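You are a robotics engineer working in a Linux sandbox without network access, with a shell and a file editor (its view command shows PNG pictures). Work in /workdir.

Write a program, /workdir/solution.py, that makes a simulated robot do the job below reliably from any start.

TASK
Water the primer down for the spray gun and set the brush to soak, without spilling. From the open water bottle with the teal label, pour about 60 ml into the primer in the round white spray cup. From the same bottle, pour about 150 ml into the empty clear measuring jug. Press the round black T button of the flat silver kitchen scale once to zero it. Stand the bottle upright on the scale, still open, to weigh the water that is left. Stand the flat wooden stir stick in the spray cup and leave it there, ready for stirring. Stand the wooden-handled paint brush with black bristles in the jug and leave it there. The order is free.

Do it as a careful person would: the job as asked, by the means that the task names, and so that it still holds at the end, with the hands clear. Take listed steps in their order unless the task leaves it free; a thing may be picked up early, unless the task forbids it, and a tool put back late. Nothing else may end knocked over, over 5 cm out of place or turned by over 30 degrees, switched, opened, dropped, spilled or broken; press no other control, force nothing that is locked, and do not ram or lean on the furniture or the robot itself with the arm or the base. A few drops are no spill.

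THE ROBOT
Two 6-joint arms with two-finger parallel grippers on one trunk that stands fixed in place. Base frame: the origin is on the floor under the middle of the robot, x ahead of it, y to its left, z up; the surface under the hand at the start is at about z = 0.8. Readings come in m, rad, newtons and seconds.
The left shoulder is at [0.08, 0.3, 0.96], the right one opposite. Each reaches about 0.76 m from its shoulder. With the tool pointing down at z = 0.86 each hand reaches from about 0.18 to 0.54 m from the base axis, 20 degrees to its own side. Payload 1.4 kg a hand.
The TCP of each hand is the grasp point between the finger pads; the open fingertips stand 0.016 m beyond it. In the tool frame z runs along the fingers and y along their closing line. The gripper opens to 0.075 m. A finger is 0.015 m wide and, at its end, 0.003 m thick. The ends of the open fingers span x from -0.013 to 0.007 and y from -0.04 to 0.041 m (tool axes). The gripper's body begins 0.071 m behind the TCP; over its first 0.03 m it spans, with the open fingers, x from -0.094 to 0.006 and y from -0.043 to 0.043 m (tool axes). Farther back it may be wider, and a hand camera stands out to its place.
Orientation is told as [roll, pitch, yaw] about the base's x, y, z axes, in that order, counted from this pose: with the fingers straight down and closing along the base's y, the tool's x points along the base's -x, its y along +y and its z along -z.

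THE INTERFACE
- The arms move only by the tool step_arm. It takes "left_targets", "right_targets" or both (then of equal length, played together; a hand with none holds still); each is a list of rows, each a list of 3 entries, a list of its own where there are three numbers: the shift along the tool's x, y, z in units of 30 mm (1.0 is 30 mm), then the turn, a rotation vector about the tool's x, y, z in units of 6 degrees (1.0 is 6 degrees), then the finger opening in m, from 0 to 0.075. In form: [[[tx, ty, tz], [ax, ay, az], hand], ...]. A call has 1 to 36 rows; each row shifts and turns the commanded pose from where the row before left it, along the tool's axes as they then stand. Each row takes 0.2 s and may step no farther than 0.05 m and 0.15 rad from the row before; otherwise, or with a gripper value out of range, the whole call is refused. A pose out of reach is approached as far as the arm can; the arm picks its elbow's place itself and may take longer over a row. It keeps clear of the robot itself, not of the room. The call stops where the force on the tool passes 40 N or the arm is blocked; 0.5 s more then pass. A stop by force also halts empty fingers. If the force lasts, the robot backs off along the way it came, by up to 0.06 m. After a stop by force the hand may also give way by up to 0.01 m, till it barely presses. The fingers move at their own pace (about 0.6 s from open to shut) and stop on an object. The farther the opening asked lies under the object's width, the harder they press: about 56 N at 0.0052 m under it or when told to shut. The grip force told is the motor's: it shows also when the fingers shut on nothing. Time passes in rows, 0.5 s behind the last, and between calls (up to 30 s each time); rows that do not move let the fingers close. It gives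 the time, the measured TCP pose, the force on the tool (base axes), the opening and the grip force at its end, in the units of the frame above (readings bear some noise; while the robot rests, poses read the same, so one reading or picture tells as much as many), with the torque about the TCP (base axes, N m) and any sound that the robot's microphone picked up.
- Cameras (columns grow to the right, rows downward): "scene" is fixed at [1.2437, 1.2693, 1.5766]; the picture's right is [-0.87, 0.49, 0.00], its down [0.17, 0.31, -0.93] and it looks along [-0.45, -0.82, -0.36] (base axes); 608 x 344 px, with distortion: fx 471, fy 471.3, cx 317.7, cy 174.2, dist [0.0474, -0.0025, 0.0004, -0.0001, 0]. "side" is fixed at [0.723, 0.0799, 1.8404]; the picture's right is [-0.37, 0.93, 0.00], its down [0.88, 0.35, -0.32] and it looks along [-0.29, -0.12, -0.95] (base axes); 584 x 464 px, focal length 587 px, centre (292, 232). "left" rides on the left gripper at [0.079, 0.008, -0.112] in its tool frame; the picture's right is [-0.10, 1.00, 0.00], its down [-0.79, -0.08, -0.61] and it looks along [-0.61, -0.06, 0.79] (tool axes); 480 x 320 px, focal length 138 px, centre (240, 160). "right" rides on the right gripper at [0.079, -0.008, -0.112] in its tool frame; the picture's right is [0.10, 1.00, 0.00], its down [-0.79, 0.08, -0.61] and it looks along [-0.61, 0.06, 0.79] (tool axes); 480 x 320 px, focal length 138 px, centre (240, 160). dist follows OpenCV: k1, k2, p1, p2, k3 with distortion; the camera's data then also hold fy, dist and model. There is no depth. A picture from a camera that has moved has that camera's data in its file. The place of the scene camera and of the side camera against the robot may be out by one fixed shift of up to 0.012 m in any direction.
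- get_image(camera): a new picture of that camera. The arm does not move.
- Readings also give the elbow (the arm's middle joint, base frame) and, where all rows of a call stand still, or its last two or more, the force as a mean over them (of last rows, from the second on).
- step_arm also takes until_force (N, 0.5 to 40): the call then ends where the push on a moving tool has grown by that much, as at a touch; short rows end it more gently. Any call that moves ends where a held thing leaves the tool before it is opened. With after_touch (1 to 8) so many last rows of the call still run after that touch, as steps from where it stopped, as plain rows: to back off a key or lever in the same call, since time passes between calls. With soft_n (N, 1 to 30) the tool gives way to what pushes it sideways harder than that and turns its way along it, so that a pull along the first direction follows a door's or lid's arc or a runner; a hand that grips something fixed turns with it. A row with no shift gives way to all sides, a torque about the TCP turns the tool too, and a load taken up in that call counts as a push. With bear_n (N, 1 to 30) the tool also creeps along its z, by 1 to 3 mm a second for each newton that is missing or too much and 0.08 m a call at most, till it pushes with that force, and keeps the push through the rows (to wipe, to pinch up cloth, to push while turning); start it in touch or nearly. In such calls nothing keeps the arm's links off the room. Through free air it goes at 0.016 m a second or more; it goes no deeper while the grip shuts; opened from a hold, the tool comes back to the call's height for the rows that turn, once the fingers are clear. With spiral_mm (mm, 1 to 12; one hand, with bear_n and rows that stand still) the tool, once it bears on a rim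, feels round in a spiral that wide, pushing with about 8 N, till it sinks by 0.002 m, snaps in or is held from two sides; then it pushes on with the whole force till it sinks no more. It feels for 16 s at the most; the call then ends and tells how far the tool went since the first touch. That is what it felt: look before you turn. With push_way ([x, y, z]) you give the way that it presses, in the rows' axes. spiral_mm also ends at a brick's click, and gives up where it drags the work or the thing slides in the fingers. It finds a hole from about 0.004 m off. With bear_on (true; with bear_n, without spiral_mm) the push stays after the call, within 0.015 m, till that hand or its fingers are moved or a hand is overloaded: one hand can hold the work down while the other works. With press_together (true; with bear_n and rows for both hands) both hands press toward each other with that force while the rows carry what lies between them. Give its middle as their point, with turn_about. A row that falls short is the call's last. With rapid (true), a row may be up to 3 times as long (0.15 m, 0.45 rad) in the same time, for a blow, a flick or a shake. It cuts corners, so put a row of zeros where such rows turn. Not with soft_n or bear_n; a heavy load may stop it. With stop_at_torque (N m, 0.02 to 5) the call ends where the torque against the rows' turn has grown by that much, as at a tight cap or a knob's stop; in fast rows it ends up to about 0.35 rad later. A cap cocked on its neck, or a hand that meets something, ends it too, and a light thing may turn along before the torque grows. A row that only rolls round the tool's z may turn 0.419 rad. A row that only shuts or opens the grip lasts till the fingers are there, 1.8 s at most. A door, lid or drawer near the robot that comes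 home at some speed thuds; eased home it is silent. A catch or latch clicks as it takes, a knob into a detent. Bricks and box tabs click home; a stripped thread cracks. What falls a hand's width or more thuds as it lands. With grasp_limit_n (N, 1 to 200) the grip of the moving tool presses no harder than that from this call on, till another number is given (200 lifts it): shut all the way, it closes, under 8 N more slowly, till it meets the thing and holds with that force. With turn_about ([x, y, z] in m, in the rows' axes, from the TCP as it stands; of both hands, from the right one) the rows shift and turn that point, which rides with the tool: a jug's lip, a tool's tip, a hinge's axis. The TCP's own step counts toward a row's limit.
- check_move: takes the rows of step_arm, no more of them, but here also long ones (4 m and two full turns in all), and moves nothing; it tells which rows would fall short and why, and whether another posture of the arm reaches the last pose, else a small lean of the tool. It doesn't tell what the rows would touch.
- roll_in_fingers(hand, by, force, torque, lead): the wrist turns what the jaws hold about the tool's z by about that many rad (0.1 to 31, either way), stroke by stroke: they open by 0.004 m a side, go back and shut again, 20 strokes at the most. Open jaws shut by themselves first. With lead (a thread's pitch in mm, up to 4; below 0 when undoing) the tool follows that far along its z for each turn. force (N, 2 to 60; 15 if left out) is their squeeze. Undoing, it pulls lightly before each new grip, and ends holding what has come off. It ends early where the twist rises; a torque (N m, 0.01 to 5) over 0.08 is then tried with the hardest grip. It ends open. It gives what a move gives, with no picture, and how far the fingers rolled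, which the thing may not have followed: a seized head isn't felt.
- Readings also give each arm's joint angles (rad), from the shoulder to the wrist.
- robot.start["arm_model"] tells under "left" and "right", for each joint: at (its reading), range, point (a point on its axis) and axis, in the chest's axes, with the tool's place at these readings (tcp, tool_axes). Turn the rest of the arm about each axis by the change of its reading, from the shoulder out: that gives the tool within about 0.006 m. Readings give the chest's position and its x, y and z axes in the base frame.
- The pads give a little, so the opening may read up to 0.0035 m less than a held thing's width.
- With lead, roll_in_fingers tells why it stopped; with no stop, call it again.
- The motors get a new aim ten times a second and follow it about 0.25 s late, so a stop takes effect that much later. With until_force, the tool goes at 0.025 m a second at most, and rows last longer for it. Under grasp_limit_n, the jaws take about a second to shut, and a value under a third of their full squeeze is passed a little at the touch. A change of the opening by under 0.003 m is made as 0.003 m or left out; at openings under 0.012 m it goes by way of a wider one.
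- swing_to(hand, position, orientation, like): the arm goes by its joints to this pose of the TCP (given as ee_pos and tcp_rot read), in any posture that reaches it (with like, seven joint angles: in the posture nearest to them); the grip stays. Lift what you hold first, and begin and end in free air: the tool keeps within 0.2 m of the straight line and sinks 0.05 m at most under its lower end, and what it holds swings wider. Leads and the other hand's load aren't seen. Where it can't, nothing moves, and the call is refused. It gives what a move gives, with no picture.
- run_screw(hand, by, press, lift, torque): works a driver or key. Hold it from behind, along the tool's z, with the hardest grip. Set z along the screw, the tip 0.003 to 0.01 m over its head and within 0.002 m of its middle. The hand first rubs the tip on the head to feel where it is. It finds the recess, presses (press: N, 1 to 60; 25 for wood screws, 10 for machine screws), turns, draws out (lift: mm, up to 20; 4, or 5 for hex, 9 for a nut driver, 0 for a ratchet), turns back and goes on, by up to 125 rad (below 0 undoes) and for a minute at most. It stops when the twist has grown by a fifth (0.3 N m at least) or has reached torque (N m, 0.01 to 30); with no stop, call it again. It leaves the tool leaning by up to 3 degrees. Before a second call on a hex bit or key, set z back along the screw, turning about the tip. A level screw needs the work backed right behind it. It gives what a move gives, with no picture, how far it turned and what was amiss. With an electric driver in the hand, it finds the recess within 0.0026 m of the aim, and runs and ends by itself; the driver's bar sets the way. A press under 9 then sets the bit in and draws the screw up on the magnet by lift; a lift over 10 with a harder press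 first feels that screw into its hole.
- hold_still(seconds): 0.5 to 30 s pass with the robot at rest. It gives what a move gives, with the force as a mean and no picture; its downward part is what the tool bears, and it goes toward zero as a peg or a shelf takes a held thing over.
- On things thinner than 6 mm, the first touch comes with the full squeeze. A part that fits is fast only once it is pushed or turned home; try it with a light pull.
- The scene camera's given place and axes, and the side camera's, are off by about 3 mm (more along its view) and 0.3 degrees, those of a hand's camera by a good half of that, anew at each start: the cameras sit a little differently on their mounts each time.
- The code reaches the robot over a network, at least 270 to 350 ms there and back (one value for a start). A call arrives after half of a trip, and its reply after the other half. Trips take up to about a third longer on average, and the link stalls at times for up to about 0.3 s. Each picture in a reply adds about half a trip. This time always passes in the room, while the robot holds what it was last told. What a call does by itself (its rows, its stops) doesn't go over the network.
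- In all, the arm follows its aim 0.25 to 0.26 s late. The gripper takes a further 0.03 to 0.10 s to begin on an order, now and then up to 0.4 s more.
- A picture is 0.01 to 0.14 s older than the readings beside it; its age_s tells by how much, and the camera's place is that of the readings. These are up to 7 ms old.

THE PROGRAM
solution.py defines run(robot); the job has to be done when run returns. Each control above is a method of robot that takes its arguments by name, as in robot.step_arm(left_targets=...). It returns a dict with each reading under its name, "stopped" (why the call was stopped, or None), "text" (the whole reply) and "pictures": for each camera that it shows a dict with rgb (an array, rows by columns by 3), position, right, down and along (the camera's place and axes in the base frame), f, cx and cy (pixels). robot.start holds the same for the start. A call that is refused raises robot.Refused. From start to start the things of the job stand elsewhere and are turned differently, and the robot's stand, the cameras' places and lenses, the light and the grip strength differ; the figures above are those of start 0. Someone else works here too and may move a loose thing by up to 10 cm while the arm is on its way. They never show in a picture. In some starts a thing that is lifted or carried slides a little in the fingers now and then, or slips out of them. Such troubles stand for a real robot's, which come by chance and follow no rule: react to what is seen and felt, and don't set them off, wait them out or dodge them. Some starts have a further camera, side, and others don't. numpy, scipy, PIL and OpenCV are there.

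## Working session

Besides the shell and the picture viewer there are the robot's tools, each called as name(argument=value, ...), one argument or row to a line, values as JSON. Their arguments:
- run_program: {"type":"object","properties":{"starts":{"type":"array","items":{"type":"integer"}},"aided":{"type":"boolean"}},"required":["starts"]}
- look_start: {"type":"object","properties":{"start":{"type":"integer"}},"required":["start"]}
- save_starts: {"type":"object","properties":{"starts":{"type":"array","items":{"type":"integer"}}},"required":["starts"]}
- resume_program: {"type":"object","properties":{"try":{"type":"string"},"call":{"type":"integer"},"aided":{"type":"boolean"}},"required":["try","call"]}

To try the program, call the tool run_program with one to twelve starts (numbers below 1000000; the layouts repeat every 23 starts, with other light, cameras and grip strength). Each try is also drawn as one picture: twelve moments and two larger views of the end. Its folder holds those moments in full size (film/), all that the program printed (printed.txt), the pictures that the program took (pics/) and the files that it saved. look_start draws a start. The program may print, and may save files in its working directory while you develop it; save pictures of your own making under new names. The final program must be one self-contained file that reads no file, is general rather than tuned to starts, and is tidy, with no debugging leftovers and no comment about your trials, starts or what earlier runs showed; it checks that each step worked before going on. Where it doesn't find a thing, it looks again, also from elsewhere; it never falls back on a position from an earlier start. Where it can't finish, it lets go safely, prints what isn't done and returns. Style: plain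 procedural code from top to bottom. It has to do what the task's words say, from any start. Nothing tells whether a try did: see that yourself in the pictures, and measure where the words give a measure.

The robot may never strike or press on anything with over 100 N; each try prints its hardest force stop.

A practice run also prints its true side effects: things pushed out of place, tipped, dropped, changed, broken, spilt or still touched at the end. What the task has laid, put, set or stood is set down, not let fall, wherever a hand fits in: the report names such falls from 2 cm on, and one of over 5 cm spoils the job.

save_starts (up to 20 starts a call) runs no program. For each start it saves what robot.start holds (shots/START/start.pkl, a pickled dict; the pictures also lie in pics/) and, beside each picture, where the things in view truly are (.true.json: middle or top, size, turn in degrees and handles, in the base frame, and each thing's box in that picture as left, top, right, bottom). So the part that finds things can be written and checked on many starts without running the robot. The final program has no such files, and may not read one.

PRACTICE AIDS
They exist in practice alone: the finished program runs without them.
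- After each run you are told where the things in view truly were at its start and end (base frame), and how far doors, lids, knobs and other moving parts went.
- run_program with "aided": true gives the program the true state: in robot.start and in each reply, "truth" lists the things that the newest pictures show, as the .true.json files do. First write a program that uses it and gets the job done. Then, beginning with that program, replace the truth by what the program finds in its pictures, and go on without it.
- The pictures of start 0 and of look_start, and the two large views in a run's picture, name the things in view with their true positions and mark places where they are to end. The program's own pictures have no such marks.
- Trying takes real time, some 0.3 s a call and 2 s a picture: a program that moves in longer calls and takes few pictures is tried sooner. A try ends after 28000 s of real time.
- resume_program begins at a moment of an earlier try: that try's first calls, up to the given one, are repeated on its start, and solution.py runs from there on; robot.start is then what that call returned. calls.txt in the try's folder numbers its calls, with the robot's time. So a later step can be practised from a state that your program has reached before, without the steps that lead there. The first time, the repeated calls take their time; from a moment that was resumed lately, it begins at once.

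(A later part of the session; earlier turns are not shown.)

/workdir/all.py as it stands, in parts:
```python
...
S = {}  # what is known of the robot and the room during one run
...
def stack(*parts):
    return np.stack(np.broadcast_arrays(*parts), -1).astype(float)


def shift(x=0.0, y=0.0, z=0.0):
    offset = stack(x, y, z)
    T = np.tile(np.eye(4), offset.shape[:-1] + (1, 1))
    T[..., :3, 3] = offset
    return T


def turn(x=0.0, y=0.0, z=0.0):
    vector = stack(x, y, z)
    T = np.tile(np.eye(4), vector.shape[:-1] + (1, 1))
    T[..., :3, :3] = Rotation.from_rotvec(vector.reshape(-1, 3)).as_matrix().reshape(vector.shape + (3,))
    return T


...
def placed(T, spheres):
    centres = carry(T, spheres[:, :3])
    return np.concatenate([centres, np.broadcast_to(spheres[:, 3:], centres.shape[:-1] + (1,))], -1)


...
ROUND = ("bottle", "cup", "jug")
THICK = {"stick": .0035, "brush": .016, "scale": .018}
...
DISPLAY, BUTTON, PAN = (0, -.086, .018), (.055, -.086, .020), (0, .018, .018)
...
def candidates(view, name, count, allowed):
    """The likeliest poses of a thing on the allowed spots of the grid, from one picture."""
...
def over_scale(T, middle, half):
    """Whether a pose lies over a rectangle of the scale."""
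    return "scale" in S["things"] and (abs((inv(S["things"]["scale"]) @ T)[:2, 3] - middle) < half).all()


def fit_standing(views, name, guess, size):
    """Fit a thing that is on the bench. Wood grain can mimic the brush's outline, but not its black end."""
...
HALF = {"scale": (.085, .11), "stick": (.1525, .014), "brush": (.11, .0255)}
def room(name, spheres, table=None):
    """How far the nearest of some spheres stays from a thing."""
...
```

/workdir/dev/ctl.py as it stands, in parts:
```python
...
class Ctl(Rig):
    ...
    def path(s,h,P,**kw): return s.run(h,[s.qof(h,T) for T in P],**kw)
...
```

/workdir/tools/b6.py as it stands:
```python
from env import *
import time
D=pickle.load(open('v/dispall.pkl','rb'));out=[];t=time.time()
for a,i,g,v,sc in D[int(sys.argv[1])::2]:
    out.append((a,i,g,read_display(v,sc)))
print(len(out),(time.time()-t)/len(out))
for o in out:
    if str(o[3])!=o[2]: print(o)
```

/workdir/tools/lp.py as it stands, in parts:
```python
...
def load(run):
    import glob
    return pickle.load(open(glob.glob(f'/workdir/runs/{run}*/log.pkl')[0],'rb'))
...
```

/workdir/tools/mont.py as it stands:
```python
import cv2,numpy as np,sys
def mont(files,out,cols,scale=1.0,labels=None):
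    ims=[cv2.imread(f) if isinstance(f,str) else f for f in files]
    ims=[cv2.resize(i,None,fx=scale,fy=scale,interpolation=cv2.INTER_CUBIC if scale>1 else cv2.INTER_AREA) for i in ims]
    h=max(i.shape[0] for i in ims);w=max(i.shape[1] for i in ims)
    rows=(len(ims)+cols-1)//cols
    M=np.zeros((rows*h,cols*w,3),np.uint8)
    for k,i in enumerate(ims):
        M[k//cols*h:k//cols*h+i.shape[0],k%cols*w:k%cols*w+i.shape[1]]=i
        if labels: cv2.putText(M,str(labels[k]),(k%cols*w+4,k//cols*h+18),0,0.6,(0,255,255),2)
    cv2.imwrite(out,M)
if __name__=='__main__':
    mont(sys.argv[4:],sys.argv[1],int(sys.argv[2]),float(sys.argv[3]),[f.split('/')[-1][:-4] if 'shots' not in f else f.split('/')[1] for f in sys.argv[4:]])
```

```bash
cd /workdir; (OMP_NUM_THREADS=1 nohup python tools/b6.py 0 > v/b6_0.txt 2>&1 &) ; (OMP_NUM_THREADS=1 nohup python tools/b6.py 1 > v/b6_1.txt 2>&1 &); cat src/c_see.py
```

```text
# ---------------------------------------------------------------- the things' shapes

# Round things as (height, radius), flat ones as (place along the length, half width).
PROFILE = {
    "bottle": np.array([[0, .026], [.008, .0305], [.04, .0305], [.058, .028], [.076, .0305], [.125, .0305],
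                        [.14, .030], [.155, .0268], [.17, .0195], [.181, .013], [.199, .013]]),
    "cup": np.array([[0, .048], [.006, .058], [.016, .0635], [.032, .0655], [.055, .0635], [.075, .058],
                     [.092, .050], [.105, .040], [.11, .038], [.119, .038]]),
    "jug": np.array([[0, .047], [.004, .049], [.145, .059]]),
    "stick": np.array([[-.1525, .014], [-.125, .014], [-.09, .0105], [-.055, .014], [.017, .014], [.1525, .014]]),
    "brush": np.array([[-.11, .005], [-.1, .0125], [-.08, .015], [-.06, .013], [-.035, .0095], [-.02, .012],
                       [0, .02], [.014, .0245], [.052, .0255], [.11, .0255]]),
}
ROUND = ("bottle", "cup", "jug")
THICK = {"stick": .0035, "brush": .016, "scale": .018}
LABEL = (.075, .12)
CUP_MOUTH = .031
DISPLAY, BUTTON, PAN = (0, -.086, .018), (.055, -.086, .020), (0, .018, .018)


def edge(points, look, gap=.006):
    """Probes along a line: place, direction, inward direction, and how the inside differs.

    look weighs (brighter, warmer, greener, any contrast); seen from above, the inside is on the left.
    """
    points = np.asarray(points, float)
    run = np.r_[0, np.cumsum(norm(np.diff(points, axis=0)))]
    knots = np.linspace(0, run[-1], max(2, round(run[-1] / gap)) + 1)
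    ends = stack(*(np.interp(knots, run, axis) for axis in points.T))
    way = np.diff(ends, axis=0)
    inward = np.cross(UP, way)
    return np.c_[(ends[1:] + ends[:-1]) / 2, way, inward, np.tile(look, (len(way), 1))]


def ring(radius, z, look, x=0, y=0, arc=(0, 2 * np.pi), gap=.005):
    a = np.linspace(*arc, 60)
    return edge(stack(x + radius * np.cos(a), y + radius * np.sin(a), z), look, gap=gap)


def box(x, y, half_x, half_y, z, look, gap=.006):
    corners = np.array([[-1, -1], [1, -1], [1, 1], [-1, 1], [-1, -1]]) * (half_x, half_y) + (x, y)
    return np.vstack([edge(stack(*corners[i:i + 2].T, z), look, gap=gap) for i in range(4)])


def flanks(profile, z, look):
    """Both long sides of a stretch of a flat thing."""
    x, half = profile.T
    return np.vstack([edge(stack(x, -half, z), look), edge(stack(x, half, z)[::-1], look)])


def silhouette(profile, eye, low, high, look):
    """The outline of a round thing between two heights, seen from eye in its own frame."""
    z = np.arange(low + .002, high, .004)
    below, radius, above = (np.interp(z + dz, *profile.T) for dz in (-.002, 0, .002))
    slope = (above - below) / .004
    cosine = (radius + slope * (eye[2] - z)) / (np.hypot(*eye[:2]) + 1e-9)
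    probes = []
    for side in (-1, 1):
        a = np.arctan2(eye[1], eye[0]) + side * np.arccos(np.clip(cosine, -1, 1))
        place = stack(radius * np.cos(a), radius * np.sin(a), z)
        inward = stack(-np.cos(a), -np.sin(a), slope)
        way = np.cross(inward, place - eye)
        way *= ((np.gradient(place, axis=0) * way).sum(1) / norm(way) ** 2)[:, None]
        probes.append(np.c_[place, way, inward * .004, np.tile(look, (len(z), 1))][abs(cosine) < .98])
    return np.vstack(probes)


def flat_outline(name):
    profile, z = PROFILE.get(name), THICK[name]
    if name == "stick":
        bare, white = np.array([.4, 0, 0, .6]), np.array([.7, -.3, 0, 0])
        if holder(name):  # in the air, it may be darker than what is behind it
            bare = white = np.array([0, 0, 0, 1])
        parts = [flanks(profile[:5], z, bare), flanks(profile[4:], z, white),
                 edge([(.1525, -.014, z), (.1525, .014, z)], 2 * white, gap=.004),
                 edge([(.017, .014, z), (.017, -.014, z)], (0, -1.5, 0, 0), gap=.004),
                 edge([(-.1525, .014, z), (-.1525, -.014, z)], 2 * bare, gap=.004)]
    elif name == "brush":
        z = .011
        parts = [flanks(profile[:8], z, (0, .2, 0, .8)), flanks(profile[7:9], z, (0, -.3, 0, .7)),
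                 flanks(profile[8:], z, (-1, 0, 0, 0)),
                 edge([(.11, -.025, z), (.11, .025, z)], (-1, 0, 0, 0)),
                 edge([(.052, .025, z), (.052, -.025, z)], (-1, 0, 0, 0)),
                 edge([(.014, .024, z), (.014, -.024, z)], (0, -1.5, 0, 0))]
    else:
        sides = box(0, 0, .085, .11, z, (0, 0, 0, .6), gap=.01)
        parts = [sides[(abs(sides[:, 0]) < .07) | (abs(sides[:, 1]) < .095)],
                 box(*DISPLAY[:2], .03, .012, z, (0, 0, 1, 0)),
                 ring(.009, z + .001, (-1.5, 0, 0, 0), *BUTTON[:2], gap=.004)]
    return np.vstack(parts)


def round_outline(name, eye):
    """The edges of a round thing as they show from eye, in its own frame."""
    profile, near = PROFILE[name], np.arctan2(eye[1], eye[0])
    steep = np.clip(2 * eye[2] / norm(eye) - 1.1, 0, .5)  # some edges show well only from above

    def front(half):
        return near - half, near + half

    def back(half):
        return near + np.pi - half, near + np.pi + half

    if name == "cup":
        white = (.5, -.3, 0, .2)
        parts = [ring(CUP_MOUTH, .119, (-1.2 * steep, 0, 0, .4)), ring(.038, .119, white, arc=back(1.4)),
                 ring(.0635, .013, white, arc=front(.95)), silhouette(profile + (0, .0007), eye, 0, .119, white)]
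    elif name == "jug":  # the more of its walls one looks through, the darker and greyer the bench is
        half, water = np.arccos(.99 / max(14 * norm(eye[:2]) / abs(eye[2]), 1)), .003 + S["poured"]["jug"] / 8000
        parts = [ring(.059, .145, (steep, 0, 0, .5), arc=front(half)),
                 ring(.059, .145, (-steep, 0, 0, .5), arc=back(np.pi - half)),
                 ring(.049, .003, (-.6, 0, 0, .3), arc=front(half)),
                 ring(.0475, water, (.4, -.7, 0, .3), arc=back(np.pi - half)),
                 silhouette(profile + (0, .0007), eye, .004, .145, (-.4, -.2, 0, .5))]
    else:
        teal, clear = (0, -1.3, .4, .3), (-.2, -.3, 0, .5)
        if norm(eye) < .5:  # from close by, the glancing light eats the outermost rim
            profile = profile - (0, .0018)
        parts = [silhouette(profile, eye, *LABEL, teal), silhouette(profile, eye, .004, LABEL[0], clear),
                 silhouette(profile, eye, LABEL[1], .199, clear), ring(.013, .199, (0, 0, 0, .7), gap=.004),
                 ring(.028, .003, clear, arc=front(1.4))]
        for z, way in zip(LABEL, (1, -1)):
            band = ring(.0305, z, teal, arc=front(1.2))
            band[:, 6:9] = (0, 0, .004 * way)
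            parts.append(band)
    return np.vstack(parts)


def outline(name, eye):
    """The edges of a thing in its own frame, or those of all that stands about in the base frame."""
    if name != "all":
        return round_outline(name, eye) if name in ROUND else flat_outline(name)
    parts = [(T, outline(thing, carry(inv(T), [eye])[0])) for thing, T in S["things"].items() if not holder(thing)]
    return np.vstack([np.c_[carry(T, probes[:, :3]), probes[:, 3:9] @ np.kron(np.eye(2), T[:3, :3].T), probes[:, 9:]]
                      for T, probes in parts])


# ---------------------------------------------------------------- pictures

def blur(image, sigma):
    return cv2.GaussianBlur(image, (0, 0), sigma)


def pixels(view, points, T=None):
    """Where points show in a picture; those behind the camera land far outside it."""
    T = view["T"] if T is None else T
    x, y, z = np.moveaxis((points - T[:3, 3]) @ T[:3, :3], -1, 0)
    x, y = x / np.maximum(z, 1e-4), y / np.maximum(z, 1e-4)
    if "dist" in view:
        k1, k2, p1, p2, k3 = view["dist"]
        r2 = np.minimum(x * x + y * y, 2)
        k = 1 + r2 * (k1 + r2 * (k2 + r2 * k3))
        x, y = x * k + 2 * p1 * x * y + p2 * (r2 + 2 * x * x), y * k + p1 * (r2 + 2 * y * y) + 2 * p2 * x * y
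    uv = stack(view["f"] * x + view["cx"] - .5, view.get("fy", view["f"]) * y + view["cy"] - .5)
    return np.clip(uv, -9999, 9999)


def sample(image, uv):
    """The image's values at the pixels uv (rows by columns by 2), zero outside it."""
    return cv2.remap(image, np.ascontiguousarray(uv, np.float32), None, cv2.INTER_LINEAR)


def in_picture(view, uv):
    rows, columns = view["rgb"].shape[:2]
    return (uv[..., 0] > 1) & (uv[..., 0] < columns - 2) & (uv[..., 1] > 1) & (uv[..., 1] < rows - 2)


def contrasts(rgb, sigma=.9):
    """Locally normalised gradients: of brightness, warmth and greenness, and one without sign."""
    r, g, b = np.moveaxis(blur(np.log(rgb.astype(np.float32) + 10), sigma), -1, 0)
    fields, unsigned = [], 0
    for channel, weight in (((r + g + b) / 3, .8), (r - b, .5), (g - (r + b) / 2, 0)):
        gy, gx = np.gradient(channel)
        power = gx * gx + gy * gy
        size = np.sqrt(.6 * power + blur(power, 3) + 2 * np.median(power[power > 0]))
        gx, gy = gx / size, gy / size
        fields += [gx, gy]
        unsigned = unsigned + weight * np.stack([gx * gx - gy * gy, 2 * gx * gy])
    return np.dstack(fields + list(unsigned))


def wanted(normal, look):
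    """The weights of the contrast fields for edges with these inward normals and looks."""
    x, y = normal[..., 0], normal[..., 1]
    return np.repeat(look, 2, -1) * stack(x, y, x, y, x, y, x * x - y * y, 2 * x * y)


def hidden(view, points):
    """Which points lie behind the robot or what it holds."""
    spheres = np.vstack([view["robot"], *view["loads"]])
    centre, radius = spheres[:, :3] - view["T"][:3, 3], spheres[:, 3]
    rays = points - view["T"][:3, 3]
    along = rays @ centre.T / norm(rays)[:, None]
    across = norm(centre) ** 2 - along ** 2
    return ((across < (radius + .002) ** 2) & (along > .03) & (along < norm(rays)[:, None])).any(1)


def project(view, probes, T):
    """Where the probes of a thing at T show in a picture, their inward normals there, and their weights."""
    uv, ahead, inside = (pixels(view, carry(T, probes[:, :3] + d)) for d in (0, probes[:, 3:6], probes[:, 6:9]))
    length = norm(ahead - uv)
    normal = (ahead - uv)[..., ::-1] * (1, -1) / (length[..., None] + 1e-9)
    normal *= np.sign(((inside - uv) * normal).sum(-1, keepdims=True))
    return uv, normal, np.minimum(length / 4, 1)


def response(fields, uv, normal, look):
    """How well the contrast fields at the pixels uv show edges with these normals and looks."""
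    return (np.dstack([sample(fields[..., i:i + 4].copy(), uv) for i in (0, 4)]) * wanted(normal, look)).sum(-1)


REACH, GRAIN = 30, .5  # how far and how finely, in pixels, an edge is sought across its line


def edge_scores(view, probes, T, frame):
    """For each visible probe: its score across the edge, its weight, and its motion with frame."""
    if "contrasts" not in view:
        view["contrasts"] = contrasts(view["rgb"])
    place, (uv, normal, weight) = carry(T, probes[:, :3]), project(view, probes, T)
    weight *= in_picture(view, uv) & ~hidden(view, place)
    nudged = pixels(view, carry(frame @ twist(1e-4 * np.eye(6)) @ inv(frame), place))
    motion = ((nudged - uv) * normal).sum(-1).T / 1e-4
    across = uv[:, None] + np.arange(-REACH, REACH + GRAIN, GRAIN)[:, None] * normal[:, None]
    score = response(view["contrasts"], across, normal[:, None], probes[:, None, 9:]) * weight[:, None]
    seen = weight > 0
    return score[seen], (weight * abs(probes[:, 9:]).sum(1))[seen], motion[seen]


def fit(views, name, guess, spread, frame=None):
    """Move a thing from its guessed pose till its edges lie on those in the views.

    spread is how far the guess may be off, as shifts and turns of frame (the thing's own by default).
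    Gives the pose, how well the edges match (up to about 1), and how much of them was in view.
    """
    frame = guess if frame is None else frame
    spread, rng = np.asarray(spread, float), np.random.default_rng(0)
    best, width = np.zeros(6), np.eye(6)
    for _ in range(3):
        moved = frame @ twist(best * spread)
        T = moved @ inv(frame) @ guess
        parts = [edge_scores(v, outline(name, (inv(T) @ v["T"])[:3, 3]), T, moved) for v in views]
        score, weight, motion = (np.concatenate(p) for p in zip(*parts))
        if weight.sum() < 3:
            return guess, 0.0, 0.0
        motion, origin, index = motion * spread / GRAIN, best, np.arange(len(score))
        for _ in range(4):
            tries = np.vstack([best, rng.multivariate_normal(best, width, 1500)])
            offsets = (tries - origin) @ motion.T
            smooth = gaussian_filter1d(score, max(.5, .15 * np.median(offsets.std(0))), axis=1)
            column = np.clip(offsets + REACH / GRAIN, 0, score.shape[1] - 1.001)
            low, part = column.astype(int), column % 1
            match = (smooth[index, low] * (1 - part) + smooth[index, low + 1] * part).sum(1)
            order = np.argsort((tries ** 2).sum(1) / 2 - match)
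            best = tries[order[:5]].mean(0)
            away = tries[order[:60]] - best
            width = away.T @ away / len(away) + 1e-5 * np.eye(6)
    return frame @ twist(best * spread) @ inv(frame) @ guess, match[order[0]] / weight.sum(), weight.sum()


CELL = .002
BENCH = stack(*np.meshgrid(np.arange(.16, 1.04, CELL), np.arange(-.66, .7, CELL)), TABLE)
GRID, YAWS = BENCH[::2, ::2], np.arange(0, 360, 2.5) * DEG


def round_scores(view, name, allowed):
    """How well a round thing's outline matches a picture, for each allowed spot of the grid."""
    fields, total = contrasts(view["rgb"], 1.3), np.zeros((1,) + allowed.shape)
    x, y, z = np.moveaxis(view["T"][:3, 3] - GRID, -1, 0)
    bands = (np.hypot(x, y) / .04).round()  # from about the same distance, its outline is the same
    for band in np.unique(bands[allowed]):
        spots, probes = allowed & (bands == band), outline(name, np.array([.04 * band, 0, z[0, 0]]))
        uv, normal, weight = project(view, probes, shift(*GRID[spots].T) @ turn(z=np.arctan2(y, x)[spots]))
        total[0, spots] = (response(fields, uv, normal, probes[:, 9:]) * weight).sum(1) / (weight.sum(1) + 1)
    return total


def flat_scores(view, name):
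    """How well a flat thing's outline matches a picture, for each yaw and each spot of the grid."""
    probes, margin, maps = flat_outline(name), 80, {}
    uv = pixels(view, BENCH + probes[0, 2] * UP)
    seen = cv2.erode(in_picture(view, uv).astype(np.uint8), np.ones((7, 7)))
    fields = np.pad(contrasts(sample(view["rgb"], uv), 1.2) * seen[..., None], [(margin, margin)] * 2 + [(0, 0)])
    rows, columns = BENCH.shape[:2]
    total = np.zeros((len(YAWS),) + GRID.shape[:2], np.float32)
    for k, yaw in enumerate(YAWS):
        cells = (carry(turn(z=yaw), probes[:, :3]) / CELL).round().astype(int) + margin
        ways = ((np.arctan2(probes[:, 7], probes[:, 6]) + yaw) / (20 * DEG)).round() % 18
        for probe, (column, row, _), way in zip(probes, cells, ways):
            key = (way, *probe[9:])
            if key not in maps:
                normal = np.array([np.cos(way * 20 * DEG), np.sin(way * 20 * DEG)])
                maps[key] = fields @ wanted(normal, probe[9:]).astype(np.float32)
            total[k] += maps[key][row:row + rows:2, column:column + columns:2]
    return total


def candidates(view, name, count, allowed):
    """The likeliest poses of a thing on the allowed spots of the grid, from one picture."""
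    total = round_scores(view, name, allowed) if name in ROUND else flat_scores(view, name)
    best, poses = np.where(allowed, total.max(0), -1e9), []
    for _ in range(count):
        row, column = np.unravel_index(best.argmax(), best.shape)
        poses.append(shift(*GRID[row, column]) @ turn(z=YAWS[total[:, row, column].argmax()]))
        best[max(row - 4, 0):row + 5, max(column - 4, 0):column + 5] = -1e9
    return poses


def on_bench(name, size):
    """The spread of a thing that lies or stands level."""
    return (size, size, 0, 0, 0, 0 if name in ROUND else 6 * size)
```

```bash
cd /workdir; cat src/d_reg.py src/f_plan.py; ls runs/054_start5511; cat runs/054_start5511/printed.txt | tail -20
```

```text
# ---------------------------------------------------------------- setting the cameras right

def view_of(camera, picture):
    """A picture with its camera's corrected pose and the robot as it stands."""
    T = shift(*picture["position"])
    T[:3, :3] = Rotation.from_matrix(stack(picture["right"], picture["down"], picture["along"])).as_matrix()
    correction = tool(camera) @ inv(reading(camera)) if camera in HANDS else S["fixed"][camera]
    robot = np.vstack([body(hand, tool(hand), opening(hand)) for hand in HANDS])
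    loads = [placed(tool(hand), load_of(hand)) for hand in HANDS if S[hand]["holds"]]
    return {**picture, "T": correction @ T, "robot": robot, "loads": loads}


def look(camera):
    return view_of(camera, S["robot"].get_image(camera=camera)["pictures"][camera])


def flatten(view, T):
    """The bench's brightness as a camera at T shows it, and where that is of use."""
    grey = view["rgb"].astype(np.float32).mean(2)
    if "plain" not in view:
        rows, columns = np.mgrid[2:len(grey):4, 2:len(grey.T):4]
        far = 3 * stack((columns - view["cx"]) / view["f"], (rows - view["cy"]) / view["f"], 1)
        free = ~hidden(view, carry(view["T"], far.reshape(-1, 3))).reshape(rows.shape)
        free = cv2.erode(cv2.resize(free.astype(np.uint8), grey.shape[::-1]), np.ones((9, 9)))
        lit = (grey > np.median(grey) / 3) & (grey < 252)
        view["plain"] = cv2.erode(free * lit, np.ones((3, 3)), borderValue=0)
    uv, depth = pixels(view, BENCH, T), (BENCH - T[:3, 3]) @ T[:3, 2]
    sharp = depth ** 2 < .008 * view["f"] * (T[2, 3] - TABLE)
    return sample(blur(np.log(grey + 8), .5), uv), (sample(view["plain"], uv) * sharp).astype(np.float32)


def pattern(brightness, use, sigma):
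    """The bench's grain at one scale, evened out for contrast."""
    def mean(image, width):
        return blur(image * use, width) / (blur(use, width) + 1e-4)
    band = mean(brightness, sigma) - mean(brightness, 3 * sigma)
    return np.clip(band / np.sqrt(mean(band ** 2, 5 * sigma) + .006 ** 2), -1.6, 1.6) * use


def grain_at(grain, T, poses, points):
    """The grain at points of the bench, if the camera that was taken to be at T is really at these poses."""
    rays = carry(T @ inv(poses), points) - T[:3, 3]
    spots = T[:2, 3] + rays[..., :2] * (TABLE - T[2, 3]) / np.minimum(rays[..., 2:], -1e-3)
    return sample(grain, (spots.reshape(-1, len(points), 2) - BENCH[0, 0, :2]) / CELL)


def register(view, pivot, reach, swing):
    """The pose of a picture's camera at which it shows the bench as the reference does, and how alike they are.

    The camera may be shifted by about reach and turned about pivot by about swing.
    """
    rng, spread = np.random.default_rng(0), np.repeat([reach, swing], 3)
    nudge = np.diag(np.repeat([.0005, .002], 3) / spread)
    reference, best, match = flatten(S["reference"], S["reference"]["T"]), np.zeros(6), 0.0

    def poses(d):
        return shift(*pivot) @ twist(d * spread) @ shift(*-pivot) @ view["T"]

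    for sigma in (3, 2, 1.2):
        taken = poses(best)
        brightness, use = flatten(view, taken)
        shared = BENCH[use * reference[1] > 0]
        if len(shared) < 1500:
            return taken, 0.0
        odds = 1 / norm(shared - taken[:3, 3])
        points = rng.choice(shared, min(len(shared) // 2, 8000), replace=False, p=odds / odds.sum())
        grain = pattern(brightness, use, sigma)
        known = sample(pattern(*reference, sigma), (points[None, :, :2] - BENCH[0, 0, :2]) / CELL)[0]
        starts, results = best[None], []
        if sigma == 3:
            starts = rng.normal(0, .7, (3000, 6))
            starts = starts[np.argsort(-grain_at(grain, taken, poses(starts), points[:700]) @ known[:700])[:6]]
        for d in starts:
            for _ in range(10):
                seen = grain_at(grain, taken, poses(d + np.vstack([np.zeros(6), nudge, -nudge])), points)
                miss, slope = seen[0] - known, (seen[1:7] - seen[7:]) / (2 * nudge.diagonal()[:, None])
                weighted = slope * (seen[0] * known != 0) / (1 + (miss / .7) ** 2) ** 2 * .12 / sigma ** 2
                d = d - np.linalg.solve(weighted @ slope.T + np.eye(6), 1.5 * weighted @ miss + d)
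            results.append((seen[0] @ known / (norm(seen[0]) * norm(known) + 1e-9), d))
        match, best = max(results, key=lambda result: result[0])
    return poses(best), match


def correct(view, correction):
    view.update(T=correction @ view["T"], robot=placed(correction, view["robot"]))


def set_right(view, pivot, reach, swing, least):
    """Correct a picture's camera by the bench that it shows; gives the correction, or None if the match is poor."""
    camera, match = register(view, pivot, reach, swing)
    if match <= least:
        return None
    correction = camera @ inv(view["T"])
    correct(view, correction)
    return correction


def settle(view, swing):
    """Correct a hand's picture from above by the known things that it shows; its turn may be off by swing."""
    if len(S["things"]) < 2:
        return
    middle = shift(*np.mean([T[:3, 3] for T in S["things"].values()], 0))
    for pivot, spread in ((view["T"], np.repeat([.01, swing], 3)), (middle, (.005, .005, .008, .02, .02, .01))):
        world, match, _ = fit([view], "all", np.eye(4), spread, pivot)
        if match > .3:
            correct(view, inv(world))


def calibrate(hand, view, read):
    """Learn from a hand's picture of the bench how its wrist and its place differ from the reading, read."""
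    arm, q = S[hand], solve(hand, read)
    T = tool(hand, q)
    correction = set_right(view, T[:3, 3], *((.007, .012, .3) if arm["sure"] else (.008, .07, .17)))
    if correction is not None:
        T = correction @ T
        bend, side, roll = Rotation.from_matrix((inv(links(hand, q)[1]) @ T)[:3, :3]).as_euler("YXZ")
        arm["skew"] = np.r_[q[:3], bend - CROOK, -side, roll] - q
        arm["offset"], arm["sure"] = (T - links(hand, q + arm["skew"])[-1])[:3, 3], True


# ---------------------------------------------------------------- keeping clear

def distance_table(profile):
    """The distance from a round thing, for each millimetre of radius and height."""
    radius, z = np.mgrid[:300, :400] / 1000
    inside = (z <= profile[-1, 0]) & (radius <= np.interp(z, *profile.T))
    return (distance_transform_edt(~inside) - distance_transform_edt(inside)) / 1000


TABLES = {name: distance_table(PROFILE[name]) for name in ROUND}
# A vessel with all the room that a flat thing may take while it leans in it.
FILLED = {"jug": distance_table(np.vstack([PROFILE["jug"], [[.17, .085], [.225, .06]]])),
          "cup": distance_table(np.vstack([PROFILE["cup"], [[.28, .1], [.31, .06]]]))}
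COLLAR = distance_table(np.array([[.135, .098], [.137, .07], [.145, .07]]))  # where the jug's handle may be
HALF = {"scale": (.085, .11), "stick": (.1525, .014), "brush": (.11, .0255)}


def room(name, spheres, table=None):
    """How far the nearest of some spheres stays from a thing."""
    x, y, z = np.moveaxis(carry(inv(S["things"][name]), spheres[..., :3]), -1, 0)
    if name in ROUND:
        if table is None:
            table = FILLED[name] if name in S["filled"].values() else TABLES[name]
        gaps = table[np.minimum(1000 * np.hypot(x, y), 299).astype(int), np.clip(1000 * z, 0, 399).astype(int)]
    else:
        middle = THICK[name] / 2
        gaps = norm(np.maximum(stack(abs(x) - HALF[name][0], abs(y) - HALF[name][1], abs(z - middle) - middle), 0))
    return (gaps - spheres[..., 3]).min(-1)


def filling(name):
    """Spheres that fill a thing that can be carried."""
    place, radius = PROFILE[name].T
    along = np.linspace(place[0] + .7 * radius[0], place[-1] - .7 * radius[-1], 12)
    size = np.interp(along, place, radius)
    return stack(0, 0, along, size) if name in ROUND else stack(along, 0, THICK[name] / 2, size)


FORBIDDEN = 100
TRUNK = (.185, .86)  # x and z of the upper front edge of the beam that bears the shoulders


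def crowding(spare):
    """A cost that is zero above 1 and forbidding below 0."""
    return np.maximum(1 - spare, 0) ** 2 + FORBIDDEN * (spare < 0) * (1 - spare)


def nearness(spheres, skip):
    """The cost of spheres that come near the trunk, the bench or the things on it, other than those in skip."""
    gaps = [room(name, spheres) for name in S["things"] if name not in skip]
    gaps.append((norm(np.maximum(spheres[..., [0, 2]] - TRUNK, 0)) - spheres[..., 3]).min(-1))
    if "bench" not in skip:
        gaps.append((spheres[..., 2] - spheres[..., 3]).min(-1) - TABLE)
    cost = 4 * crowding((np.array(gaps) - .002) / .03).sum(0)
    if "jug" in S["things"] and "jug" not in skip:
        cost = cost + 2 * np.maximum(1 - room("jug", spheres, COLLAR) / .02, 0) ** 2
    return cost


def risk(hand, T, gap, skip=(), load=None):
    """The cost of tool poses: joints near their limits, the arm or its load (spheres) near things."""
    spheres = body(hand, T, gap)
    if load is not None:
        spheres = np.concatenate([spheres, placed(T, load)], -2)
    q = np.stack([angles(hand, T), solve(hand, shift(*-S["origin"]) @ T)])  # as the motors and as the links lie
    spare = np.minimum(q - LOW, HIGH - q) / (.2, .2, .6, .2, .2, .2)
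    spare[..., 2] *= abs(spare[..., 2])  # the reach to spare goes with the square of the elbow's bend
    spare[0, ..., 2] -= np.maximum(.7 * (spare[1] - spare[0])[..., 2] - .22, 0)  # where the two differ, it is unsteady
    spare = np.minimum(spare[0] - (.03, .03, .22, .03, .03, .03), spare[1] - .15)
    return 3 * crowding(spare).sum(-1) + nearness(spheres, skip)


def cheapest(cost, *ranges, count=250):
    """The values within their ranges that cost least, by a narrowing random search, and that cost."""
    rng, (low, high) = np.random.default_rng(0), np.transpose(ranges)
    tries = np.vstack([(low + high) / 2, rng.uniform(low, high, (2 * count, len(low)))])
    for width in (.15, .1, .06, .035, .02, 0):
        costs = cost(*tries.T)
        elite = tries[np.argsort(costs)[:8]]
        tries = elite[np.arange(count) % 8] + rng.normal(size=(count, len(low))) * width * (high - low)
        tries = np.vstack([elite[:1], np.clip(tries, low, high)])
    return elite[0], costs.min()


def plan(what, cost, *ranges, **options):
    values, least = cheapest(cost, *ranges, **options)
    if least >= FORBIDDEN:
        raise Trouble("no room to " + what)
    return values


def load_of(hand):
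    """The spheres of what a hand holds, in the tool's frame."""
    return placed(S[hand]["grip"], filling(S[hand]["holds"])) if S[hand]["holds"] else None


def tilt_of(T):
    return np.arccos(np.clip(T[..., 2, 2], -1, 1))


def overhang(name, T):
    """The cost of carrying a flat thing towards the bench's front edge, which may be right where it lay."""
    x, lay = (placed(pose, filling(name))[..., 0] for pose in (T, S["things"][name]))
    middle, end = lay.mean() + .03 - x.mean(-1), lay.min() - x.min(-1)
    return 800 * np.maximum(middle, 0) ** 2 + 300 * np.maximum(end, 0) ** 2


def travel(hand, goal, gap=None):
    """Go through free air to a pose, bending the way round what stands in it."""
    arm = S[hand]
    start, end, part = arm["q"], angles(hand, goal), np.linspace(0, 1, 21)[:, None]
    waves = np.sin(np.pi * part * (1, 2, 3)) / (1, 2, 4)

    def ways(*bends):
        return start + part * (end - start) + waves @ stack(*bends).reshape(-1, 3, 6)

    def cost(*bends):
        T = tool(hand, ways(*bends))
        total = risk(hand, T[:, 1:-1], arm["gap"], (arm["holds"],), load_of(hand)).sum(1)
        if arm["holds"] == "bottle":
            tilt = tilt_of(T @ arm["grip"])
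            below = placed(T[:, 1:-1] @ arm["grip"], np.array([[0, 0, 0, .026]]))  # room for it to slide
            total += np.minimum(nearness(below, ("bottle",)), 4).sum(1)
            total += crowding((np.maximum(tilt[:, 0], tilt[:, -1]) - tilt.max(1)) / .1 + 1)
        elif arm["holds"]:
            total += overhang(arm["holds"], T[:, 1:-1] @ arm["grip"]).sum(1)
        return total + (stack(*bends) ** 2).sum(-1)

    bends = np.zeros(18)
    if cost(*bends[:, None])[0] > .3:
        bends = plan("move the arm", cost, *18 * [(-.6, .6)], count=120)
    follow(hand, paced(hand, ways(*bends)[0], .025 if arm["holds"] else .04), gap)


def park(hand):
    """Take a hand out of the cameras' way."""
    arm, side = S[hand], 1 if hand == "left" else -1
    if arm["holds"]:
        pose = shift(.45, side * .45, 1.1) @ aim(side * .4, .2)
    else:
        pose = shift(.29, side * .45, 1.05) @ aim(side * .6, 1.0)
    if norm(untwist(inv(pose) @ tool(hand))) < .1:
        return
    travel(hand, pose)
    command = arm["command"]
    S["last"] = S["robot"].swing_to(
        hand=hand, position=command[:3, 3].tolist(), like=list(S["last"][hand + "_joint angles"]),
        orientation=Rotation.from_matrix((command @ DOWN)[:3, :3]).as_euler("xyz").tolist())


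def back_off(hand):
    """Draw a hand clear of what it was working at: an empty one backwards, a laden one upwards."""
    arm, start = S[hand], target(hand)

    def pose(back, up):
        return shift(z=up) @ start @ shift(z=-back)

    def cost(back, up):
        part = np.linspace(.25, 1, 4)[:, None]
        T = pose(part * back, part * up)
        return risk(hand, T, arm["gap"], (arm["holds"],), load_of(hand)).sum(0) + 10 * (back + up)

    way, _ = cheapest(cost, (0, 0 if arm["holds"] else .1), (0, .2))
    if way.sum() > .005:
        glide(hand, pose(*way))


calls.txt
film
film.png
log.pkl
out.txt
pics
printed.txt
solution.py
Mishap: the cup is not seen where it was
Mishap: the arm was stopped: stopped in row 14 (left hand): the held thing left the tool; the commanded pose is now the measured one
Mishap: the stick is nowhere to be seen
Mishap: the stick is nowhere to be seen
Mishap: the stick is nowhere to be seen
Mishap: the stick is nowhere to be seen
Mishap: the stick is nowhere to be seen
Mishap: the stick is nowhere to be seen
Mishap: the stick is nowhere to be seen
Not done: standing the stick in the cup
By the scale, the jug got 144 ml and the cup 63 ml.
```

View /workdir/runs/054_start5511/film.png

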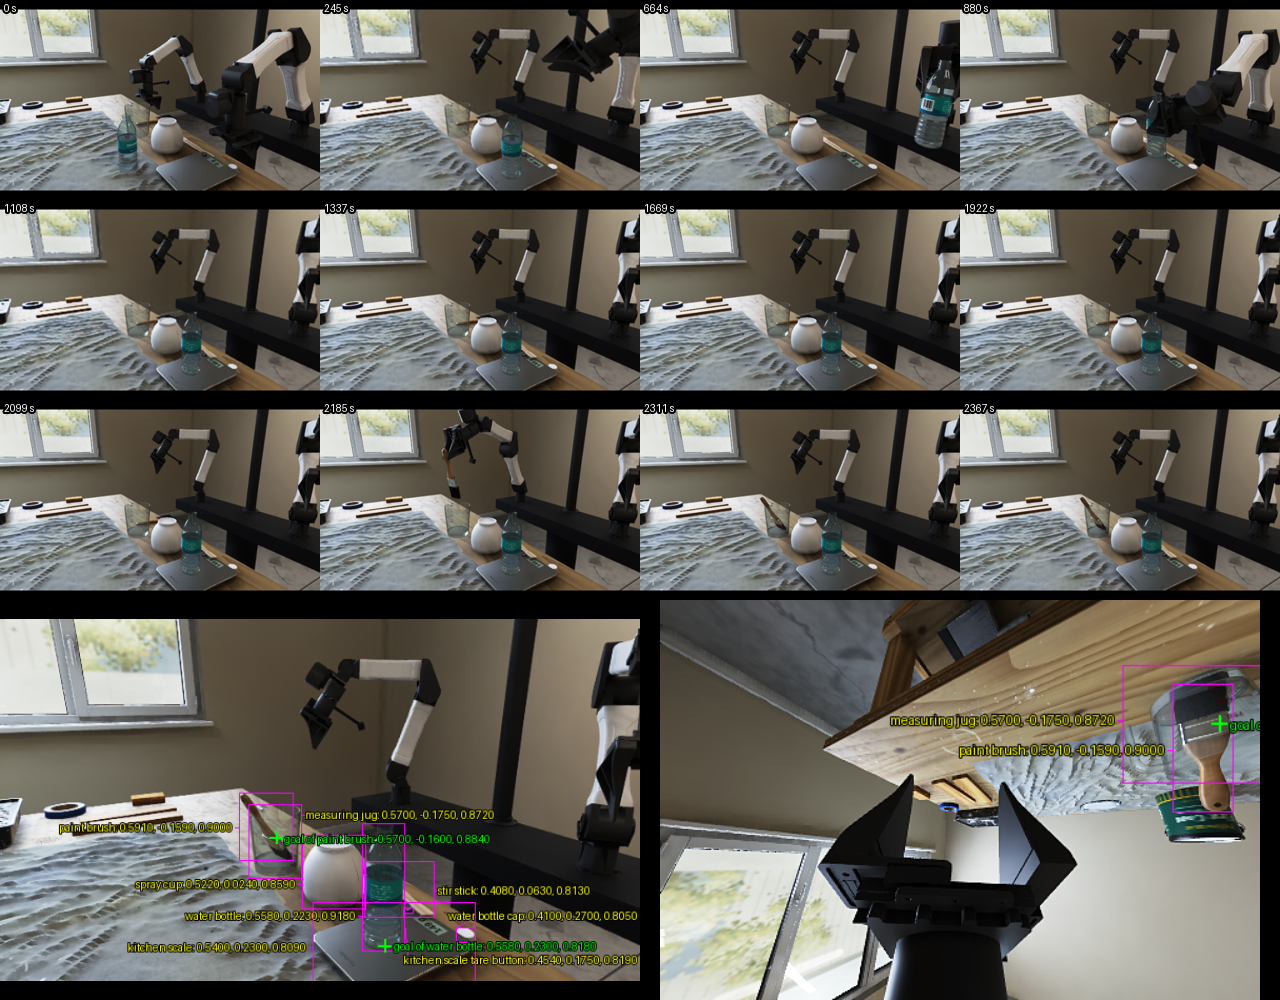

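```bash
cd /workdir; cat dev/tail.py; cat tools/lp.py; grep -n "left the tool" -B6 -A12 runs/054_start5511/out.txt | cut -c1-200; grep -c . runs/054_start5511/calls.txt; cat v/b6_*.txt
```

```text
# ================= development logging only =================
import pickle as _pk, os as _os, time as _time, traceback as _tb, copy as _copy
_NAME={'bottle':'water bottle','cup':'spray cup','jug':'measuring jug','scale':'kitchen scale','stick':'stir stick','brush':'paint brush'}
_L=[];_TR={};_O=open('out.txt','w');_T0=_time.time();_D=[0]
np.set_printoptions(linewidth=200,suppress=True,precision=3)
def _say(*a): print(' '*_D[0]+' '.join(str(x) for x in a),file=_O,flush=True)
def _snap(): return _copy.deepcopy({k:v for k,v in S.items() if k not in('robot','reference','last')})
class _Robot:
    Refused=Exception
    def __init__(s,r):
        s.r=r;s.Refused=r.Refused;s.start=r.start
        if _os.path.exists('/workdir/dev/noside'): s.start={**r.start,'pictures':{k:v for k,v in r.start['pictures'].items() if k!='side'}}
        s.note('start',{},r.start)
    def note(s,k,kw,r):
        for t in r.get('truth',[]): _TR[t['name']]=t
        _L.append({**r,'tag':k,'kw':{a:b for a,b in kw.items() if 'targets' not in a},'S':_snap(),'read':{a:b for a,b in S.get('last',r).items() if a not in('pictures','truth')},'tr':dict(_TR)})
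        x=[l for l in r['text'].split('\n') if l and not l.startswith(('t:','left_','right_','chest','left joints allow','right joints allow','taken'))]
        if x and k!='start': _say('!',len(_L)-1,x)
        return r
    def __getattr__(s,k): return lambda **kw:s.note(k,kw,getattr(s.r,k)(**kw))
def _mm(v): return (np.asarray(v)*1e3).round().astype(int)
def _wrap(name,after=None,indent=False):
    f=globals()[name]
    def g(*a,**k):
        if indent: _say(f'> {name}',*[x if isinstance(x,str) else round(x,3) for x in a if isinstance(x,(str,float))],f'#{len(_L)} t={S.get("last",{}).get("t")} real={_time.time()-_T0:.0f}');_D[0]+=1
        try: r=f(*a,**k)
        except Trouble as e:
            if indent: _say('TROUBLE',e)
            raise
        finally:
            if indent: _D[0]-=1
        if after: after(r,*a,**k)
        return r
    globals()[name]=g
def _cen(name,P): return carry(P,[(0,0,{'bottle':.1,'cup':.06,'jug':.073}.get(name) or THICK[name]/2)])[0]
def _fit(r,views,name,guess,spread,frame=None):
    if name=='all': _say(f'fit all q={r[1]:.2f}');return
    if _Q: _Q[-1].append((name,r));return
    o=f'fit {name} {"+".join(str(v["cam"]) for v in views)} q={r[1]:.2f} w={r[2]:.0f} moved {_mm(_cen(name,r[0])-_cen(name,guess))} {(untwist(inv(guess)@r[0])[3:]/DEG).round(1)}'
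    t=_TR.get(_NAME[name])
    if t: o+=f' | vs truth {_mm(_cen(name,r[0])-t["centre"])} tilt {tilt_of(r[0])/DEG:.1f}/{t["tilt"]}'
    _say(o)
_Q=[]
_wrap('fit',_fit)
_survey=survey
def survey(views):
    _Q.append([])
    try: r=_survey(views)
    finally: F=_Q.pop()
    o='survey'
    for n in SURE:
        f=[x[1] for x in F if x[0]==n]
        if f:
            o+=f' {n[:3]} {f[0][1]:.2f}/{f[0][2]:.0f}'+(f'>{max(x[1] for x in f):.2f}' if len(f)>1 else '')
            t=_TR.get(_NAME[n])
            if t and n in S['things'] and n!='jug': o+=str(_mm(_cen(n,S['things'][n])-t['centre'])[:2])
    _say(o,r or '');return r
def _v(r,camera,picture): r['cam']=f'{camera}{len(_L)-1}'
_wrap('view_of',_v)
_wrap('calibrate',lambda r,h,*a:_say('cal',h,r,_mm(S[h]['offset']),(S[h]['skew'][3:]/DEG).round(1),f'q={_R[0]:.2f}'))
_R=[0]
_wrap('register',lambda r,*a,**k:(_R.__setitem__(0,r[1]),_say('reg',a[0].get('cam'),f'q={r[1]:.2f}',_mm((r[0]-a[0]['T'])[:3,3]),(untwist(r[0]@inv(a[0]['T']))[3:]/DEG).round(1))))
_wrap('cheapest',lambda r,*a,**k:_say('plan',r[0].round(3) if len(r[0])<9 else 'bent',f'cost {r[1]:.2f}'))
def _fol(r,h,path,*a,**k):
    e=tool(h)@inv(target(h))
    _say(f'  {h[0]} #{len(_L)-1} n={len(path)} at',target(h)[:3,3].round(3),'err',_mm(tool(h)[:3,3]-target(h)[:3,3]),(untwist(e)[3:]/DEG).round(1),'op',opening(h),S['last'][h+'_gripper_force'],'F',S['last'][h+'_contact_force'])
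_wrap('follow',_fol)
_wrap('read_display',lambda r,*a:_say('display',r))
_wrap('weigh',lambda r,*a:_say('WEIGH',S['grams'],S['poured'],'bias',round(S.get('bias',0)/DEG,2)))
_wrap('pour',lambda r,*a:_say('POURED',S['pouring']))
if _os.path.exists('/workdir/dev/dry'): zero_scale=share_water=lambda:None
if _os.path.exists('/workdir/dev/wet'): stand_in=lambda *a:None
for _n in ('begin','zero_scale','read_scale','take_bottle','fetch_bottle','stand_bottle','pour','pick','take_flat','stand_in','park','recover','seek','lay','put_back','lookout'):
    if _n in globals(): _wrap(_n,indent=_n!='seek')
_run=run
def run(robot):
    try: _run(_Robot(robot));fixed_views()
    except Exception: _say(_tb.format_exc());print(_tb.format_exc()[-300:])
    finally:
        _say('END',S.get('poured'),S.get('grams'),'t',S['last']['t'],'real',round(_time.time()-_T0),'calls',len(_L));pass
        _pk.dump(_L,open('log.pkl','wb'))
def _restore(robot,name,i):
    import glob
    L=_pk.load(open(glob.glob(f'/workdir/runs/{name}*/log.pkl')[0],'rb'))
    r=next(r for r in L if r['tag']=='get_image');S.clear();S.update(_copy.deepcopy(r['S']));S['last']=r['read']
    c=list(r['pictures'])[0];b=view_of(c,r['pictures'][c])
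    S.update(_copy.deepcopy(L[i]['S']));S.update(reference=b,robot=robot,last=robot.start);return L
if _os.path.exists('/workdir/dev/resume.py'): exec(open('/workdir/dev/resume.py').read())
import pickle,sys,cv2,numpy as np
sys.path.insert(0,'/workdir/tools');from mont import mont
def load(run):
    import glob
    return pickle.load(open(glob.glob(f'/workdir/runs/{run}*/log.pkl')[0],'rb'))
def pics(log): return [(i,r['tag'],c,p) for i,r in enumerate(log) for c,p in r.get('pictures',{}).items()]
if __name__=='__main__':
    P=pics(load(sys.argv[1]));sel=sys.argv[4:]
    if not sel: print([(i,t,c) for i,t,c,p in P]);sys.exit()
    Q=[x for s in sel for x in P if s in(str(x[0]),x[1]+':'+x[2],':'+x[2])]
    mont([x[3]['rgb'][...,::-1].copy() for x in Q],'/workdir/v/a.png',int(sys.argv[2]),float(sys.argv[3]),[f'{x[0]} {x[1]}' for x in Q])
772-   fit stick left324 q=0.85 w=61 moved [-1  4  0] [ 0.   0.9 -0. ] | vs truth [11 44  2] tilt 1.0/0
773-   fit stick left324 q=0.86 w=59 moved [0 0 0] [ 0.1 -0.2 -0.4] | vs truth [11 44  2] tilt 0.8/0
774-   fit stick left324 q=0.67 w=52 moved [-1 11  2] [ 0.  -0.7  0. ] | vs truth [ 10 -20   4] tilt 0.7/0
775-   fit stick left324 q=0.72 w=49 moved [0 2 0] [-0.1 -0.1  0. ] | vs truth [ 10 -17   4] tilt 0.8/0
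776- plan [-0.706  0.128] cost 0.00
777- plan bent cost 1.94
778: ! 325 ['stopped in row 14 (left hand): the held thing left the tool; the commanded pose is now the measured one']
779: TROUBLE the arm was stopped: stopped in row 14 (left hand): the held thing left the tool; the commanded pose is now the measured one
780-> recover #326 t=1075.8 real=2041
781-   l #326 n=1 at [0.472 0.133 0.966] err [0 0 0] [ 0. -0. -0.] op 0.025 0.0 F [-0.4, 1.0, -0.8]
782- plan [0. 0.] cost 0.00
783- > park left #327 t=1077.0 real=2042
784-    l #327 n=17 at [0.29 0.45 1.05] err [-5 -3  5] [-0.3 -0.3 -0.1] op 0.025 0.0 F [1.9, 0.0, -0.1]
785- plan [0. 0.] cost 0.00
786- > park right #329 t=1082.6 real=2047
787- > lookout left #329 t=1082.6 real=2047
788-    l #329 n=23 at [0.501 0.297 1.174] err [ 0  0 -2] [0.1 0.8 0.1] op 0.0747 0.0 F [-3.8, -1.0, -3.4]
789-  > park left #331 t=1088.3 real=2053
790-     l #331 n=23 at [0.29 0.45 1.05] err [2 1 2] [ 0.  -0.5 -0. ] op 0.0747 0.0 F [1.4, -1.3, -0.5]
791- > lookout right #333 t=1095.3 real=2059
660
```

```bash
cd /workdir; cp -r src /tmp/src_v12; python - <<'E'
import sys
sys.path.insert(0,'tools'); from sub import sub
sub('E','''def seek(views, name, near, radius):''','''def rests(name, level):
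    """The poses in which a thing may rest at a place: a flat one may have an end up on another."""
    if name in ROUND:
        return [shift(z=PAN[2] * (name == "bottle" and over_scale(level, 0, HALF["scale"]))) @ level]
    poses, along = [level], np.linspace(-1, 1, 61) * HALF[name][0]
    for other in ("scale", "brush"):
        if other in S["things"] and name not in ("scale", other):
            over = along[room(other, placed(level, stack(along, 0, .002, .001))[:, None]) < 0]
            if len(over):
                ledge = over[abs(over).argmin()]
                foot = -np.copysign(along[-1], ledge)
                poses.append(level @ shift(x=foot) @ turn(y=THICK[other] / (foot - ledge)) @ shift(x=-foot))
    return poses


def seek(views, name, near, radius):''')
sub('E','''        for guess in candidates(view, name, 3, allowed):
            if name == "bottle" and over_scale(guess, 0, HALF["scale"]):
                guess = shift(z=PAN[2]) @ guess
            pose, match, seen = fit_standing(views, name, guess, .005)
            match *= min(seen / 50, 1)  # a small part of an outline is easily matched by chance
            if seen > 30 and match > found[1]:
                found = (pose, match)
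''','''        for place in candidates(view, name, 3, allowed):
            for guess in rests(name, place):
                pose, match, seen = fit_standing(views, name, guess, .005)
                match *= min(seen / 50, 1)  # a small part of an outline is easily matched by chance
                if seen > 30 and match > found[1]:
                    found = (pose, match)
''')
E
cat > tools/p1.py <<'E'
from env import *
L=load('054_start5511')
P=[(i,list(r['pictures'])) for i,r in enumerate(L) if r.get('pictures') and 326<i<350];print(P)
print(L[345]['tr']['stir stick'])
E
python tools/p1.py; sed -n 791,830p runs/054_start5511/out.txt | cut -c1-220; cat v/b6_*.txt
```

```text
[(330, ['left']), (334, ['right']), (337, ['scene']), (339, ['left']), (343, ['right']), (346, ['scene']), (349, ['left'])]
{'name': 'stir stick', 'centre': [0.408, 0.063, 0.813], 'size': [0.305, 0.028, 0.004], 'yaw': -102.0, 'tilt': 8, 'foot_top_z': [0.8, 0.826]}
 > lookout right #333 t=1095.3 real=2059
    r #333 n=24 at [ 0.496 -0.283  1.175] err [ 0  0 -1] [ 0.6  0.5 -0. ] op 0.075 0.1 F [1.9, -1.0, 1.9]
  > park right #335 t=1101.0 real=2064
     r #335 n=24 at [ 0.29 -0.45  1.05] err [ 0  0 -1] [-0.  -0.3 -0.3] op 0.075 0.1 F [1.0, -0.7, 1.3]
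 reg left330 q=0.49 [10  3  1] [-0.7  1.5 -0.8]
 reg right334 q=0.57 [ 2 -6 -1] [-0.  -0.  -0.7]
 fit all q=0.44
 fit all q=0.44
 fit all q=0.50
 fit all q=0.50
 survey sca 0.75/145>0.76[11  8] bot 0.57/231>0.57[10  9] cup 0.64/193>0.64[9 7] jug 0.42/193>0.42 sti 0.13/189>0.57[  9 -24] bru 0.49/110>0.49[ 7 14] 
 survey sca 0.76/145[10  8] bot 0.57/231[10  9] cup 0.64/193[9 7] jug 0.42/193 sti 0.57/187>0.57 bru 0.49/110[ 7 14] 
> stand_in stick cup #338 t=1108.3 real=2096
 > lookout left #338 t=1108.3 real=2096
    l #338 n=23 at [0.501 0.297 1.174] err [ 1  0 -2] [0.  0.8 0.1] op 0.0747 0.0 F [-4.2, -1.5, -4.3]
  > park left #340 t=1136.0 real=2114
     l #340 n=23 at [0.29 0.45 1.05] err [0 1 1] [ 0.4 -0.4  0.3] op 0.0747 0.1 F [2.1, 0.9, 2.6]
 > lookout right #342 t=1143.0 real=2119
    r #342 n=24 at [ 0.496 -0.283  1.175] err [ 1 -1 -2] [-0.1  0.4 -0. ] op 0.075 0.1 F [-2.1, 1.4, -0.9]
  > park right #344 t=1148.6 real=2124
     r #344 n=24 at [ 0.29 -0.45  1.05] err [ 1 -1  1] [-0.4 -0.6 -0.3] op 0.075 0.1 F [3.1, -1.0, 4.2]
 reg left339 q=0.52 [10  4  0] [-0.7  1.5 -0.8]
 reg right343 q=0.59 [ 2 -6 -1] [-0.   0.  -0.8]
 fit all q=0.56
 fit all q=0.56
 fit all q=0.60
 fit all q=0.60
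 survey sca 0.75/146[10  8] bot 0.60/224[10  9] cup 0.66/194[9 7] jug 0.42/194 sti 0.55/187>0.55 bru 0.51/113[ 7 15] 
 > lookout left #347 t=1155.8 real=2139
    l #348 n=40 at [ 0.352 -0.027  1.185] err [ 0 -1 -2] [0.5 0.6 0. ] op 0.0747 0.1 F [-0.1, 4.2, -3.2]
  > park left #350 t=1173.8 real=2153
     l #351 n=40 at [0.29 0.45 1.05] err [-1  0  2] [ 0.4 -0.4  0.1] op 0.0747 0.1 F [0.1, -1.0, 0.2]
 > lookout right #353 t=1185.0 real=2164
    r #354 n=39 at [0.343 0.04  1.173] err [-1  0 -1] [-0.6  0.3 -0. ] op 0.075 0.0 F [-0.4, -4.7, -3.8]
  > park right #356 t=1194.5 real=2174
     r #357 n=39 at [ 0.29 -0.45  1.05] err [ 0 -1  1] [-0.3 -0.3  0.2] op 0.075 0.1 F [3.6, -0.9, 2.1]
 reg left349 q=0.88 [ 2  4 -1] [-0.   1.5 -0.8]
 reg right355 q=0.78 [ 8 -6  6] [-0.2  0.3 -0.4]
 fit all q=0.64
 fit all q=0.65
```

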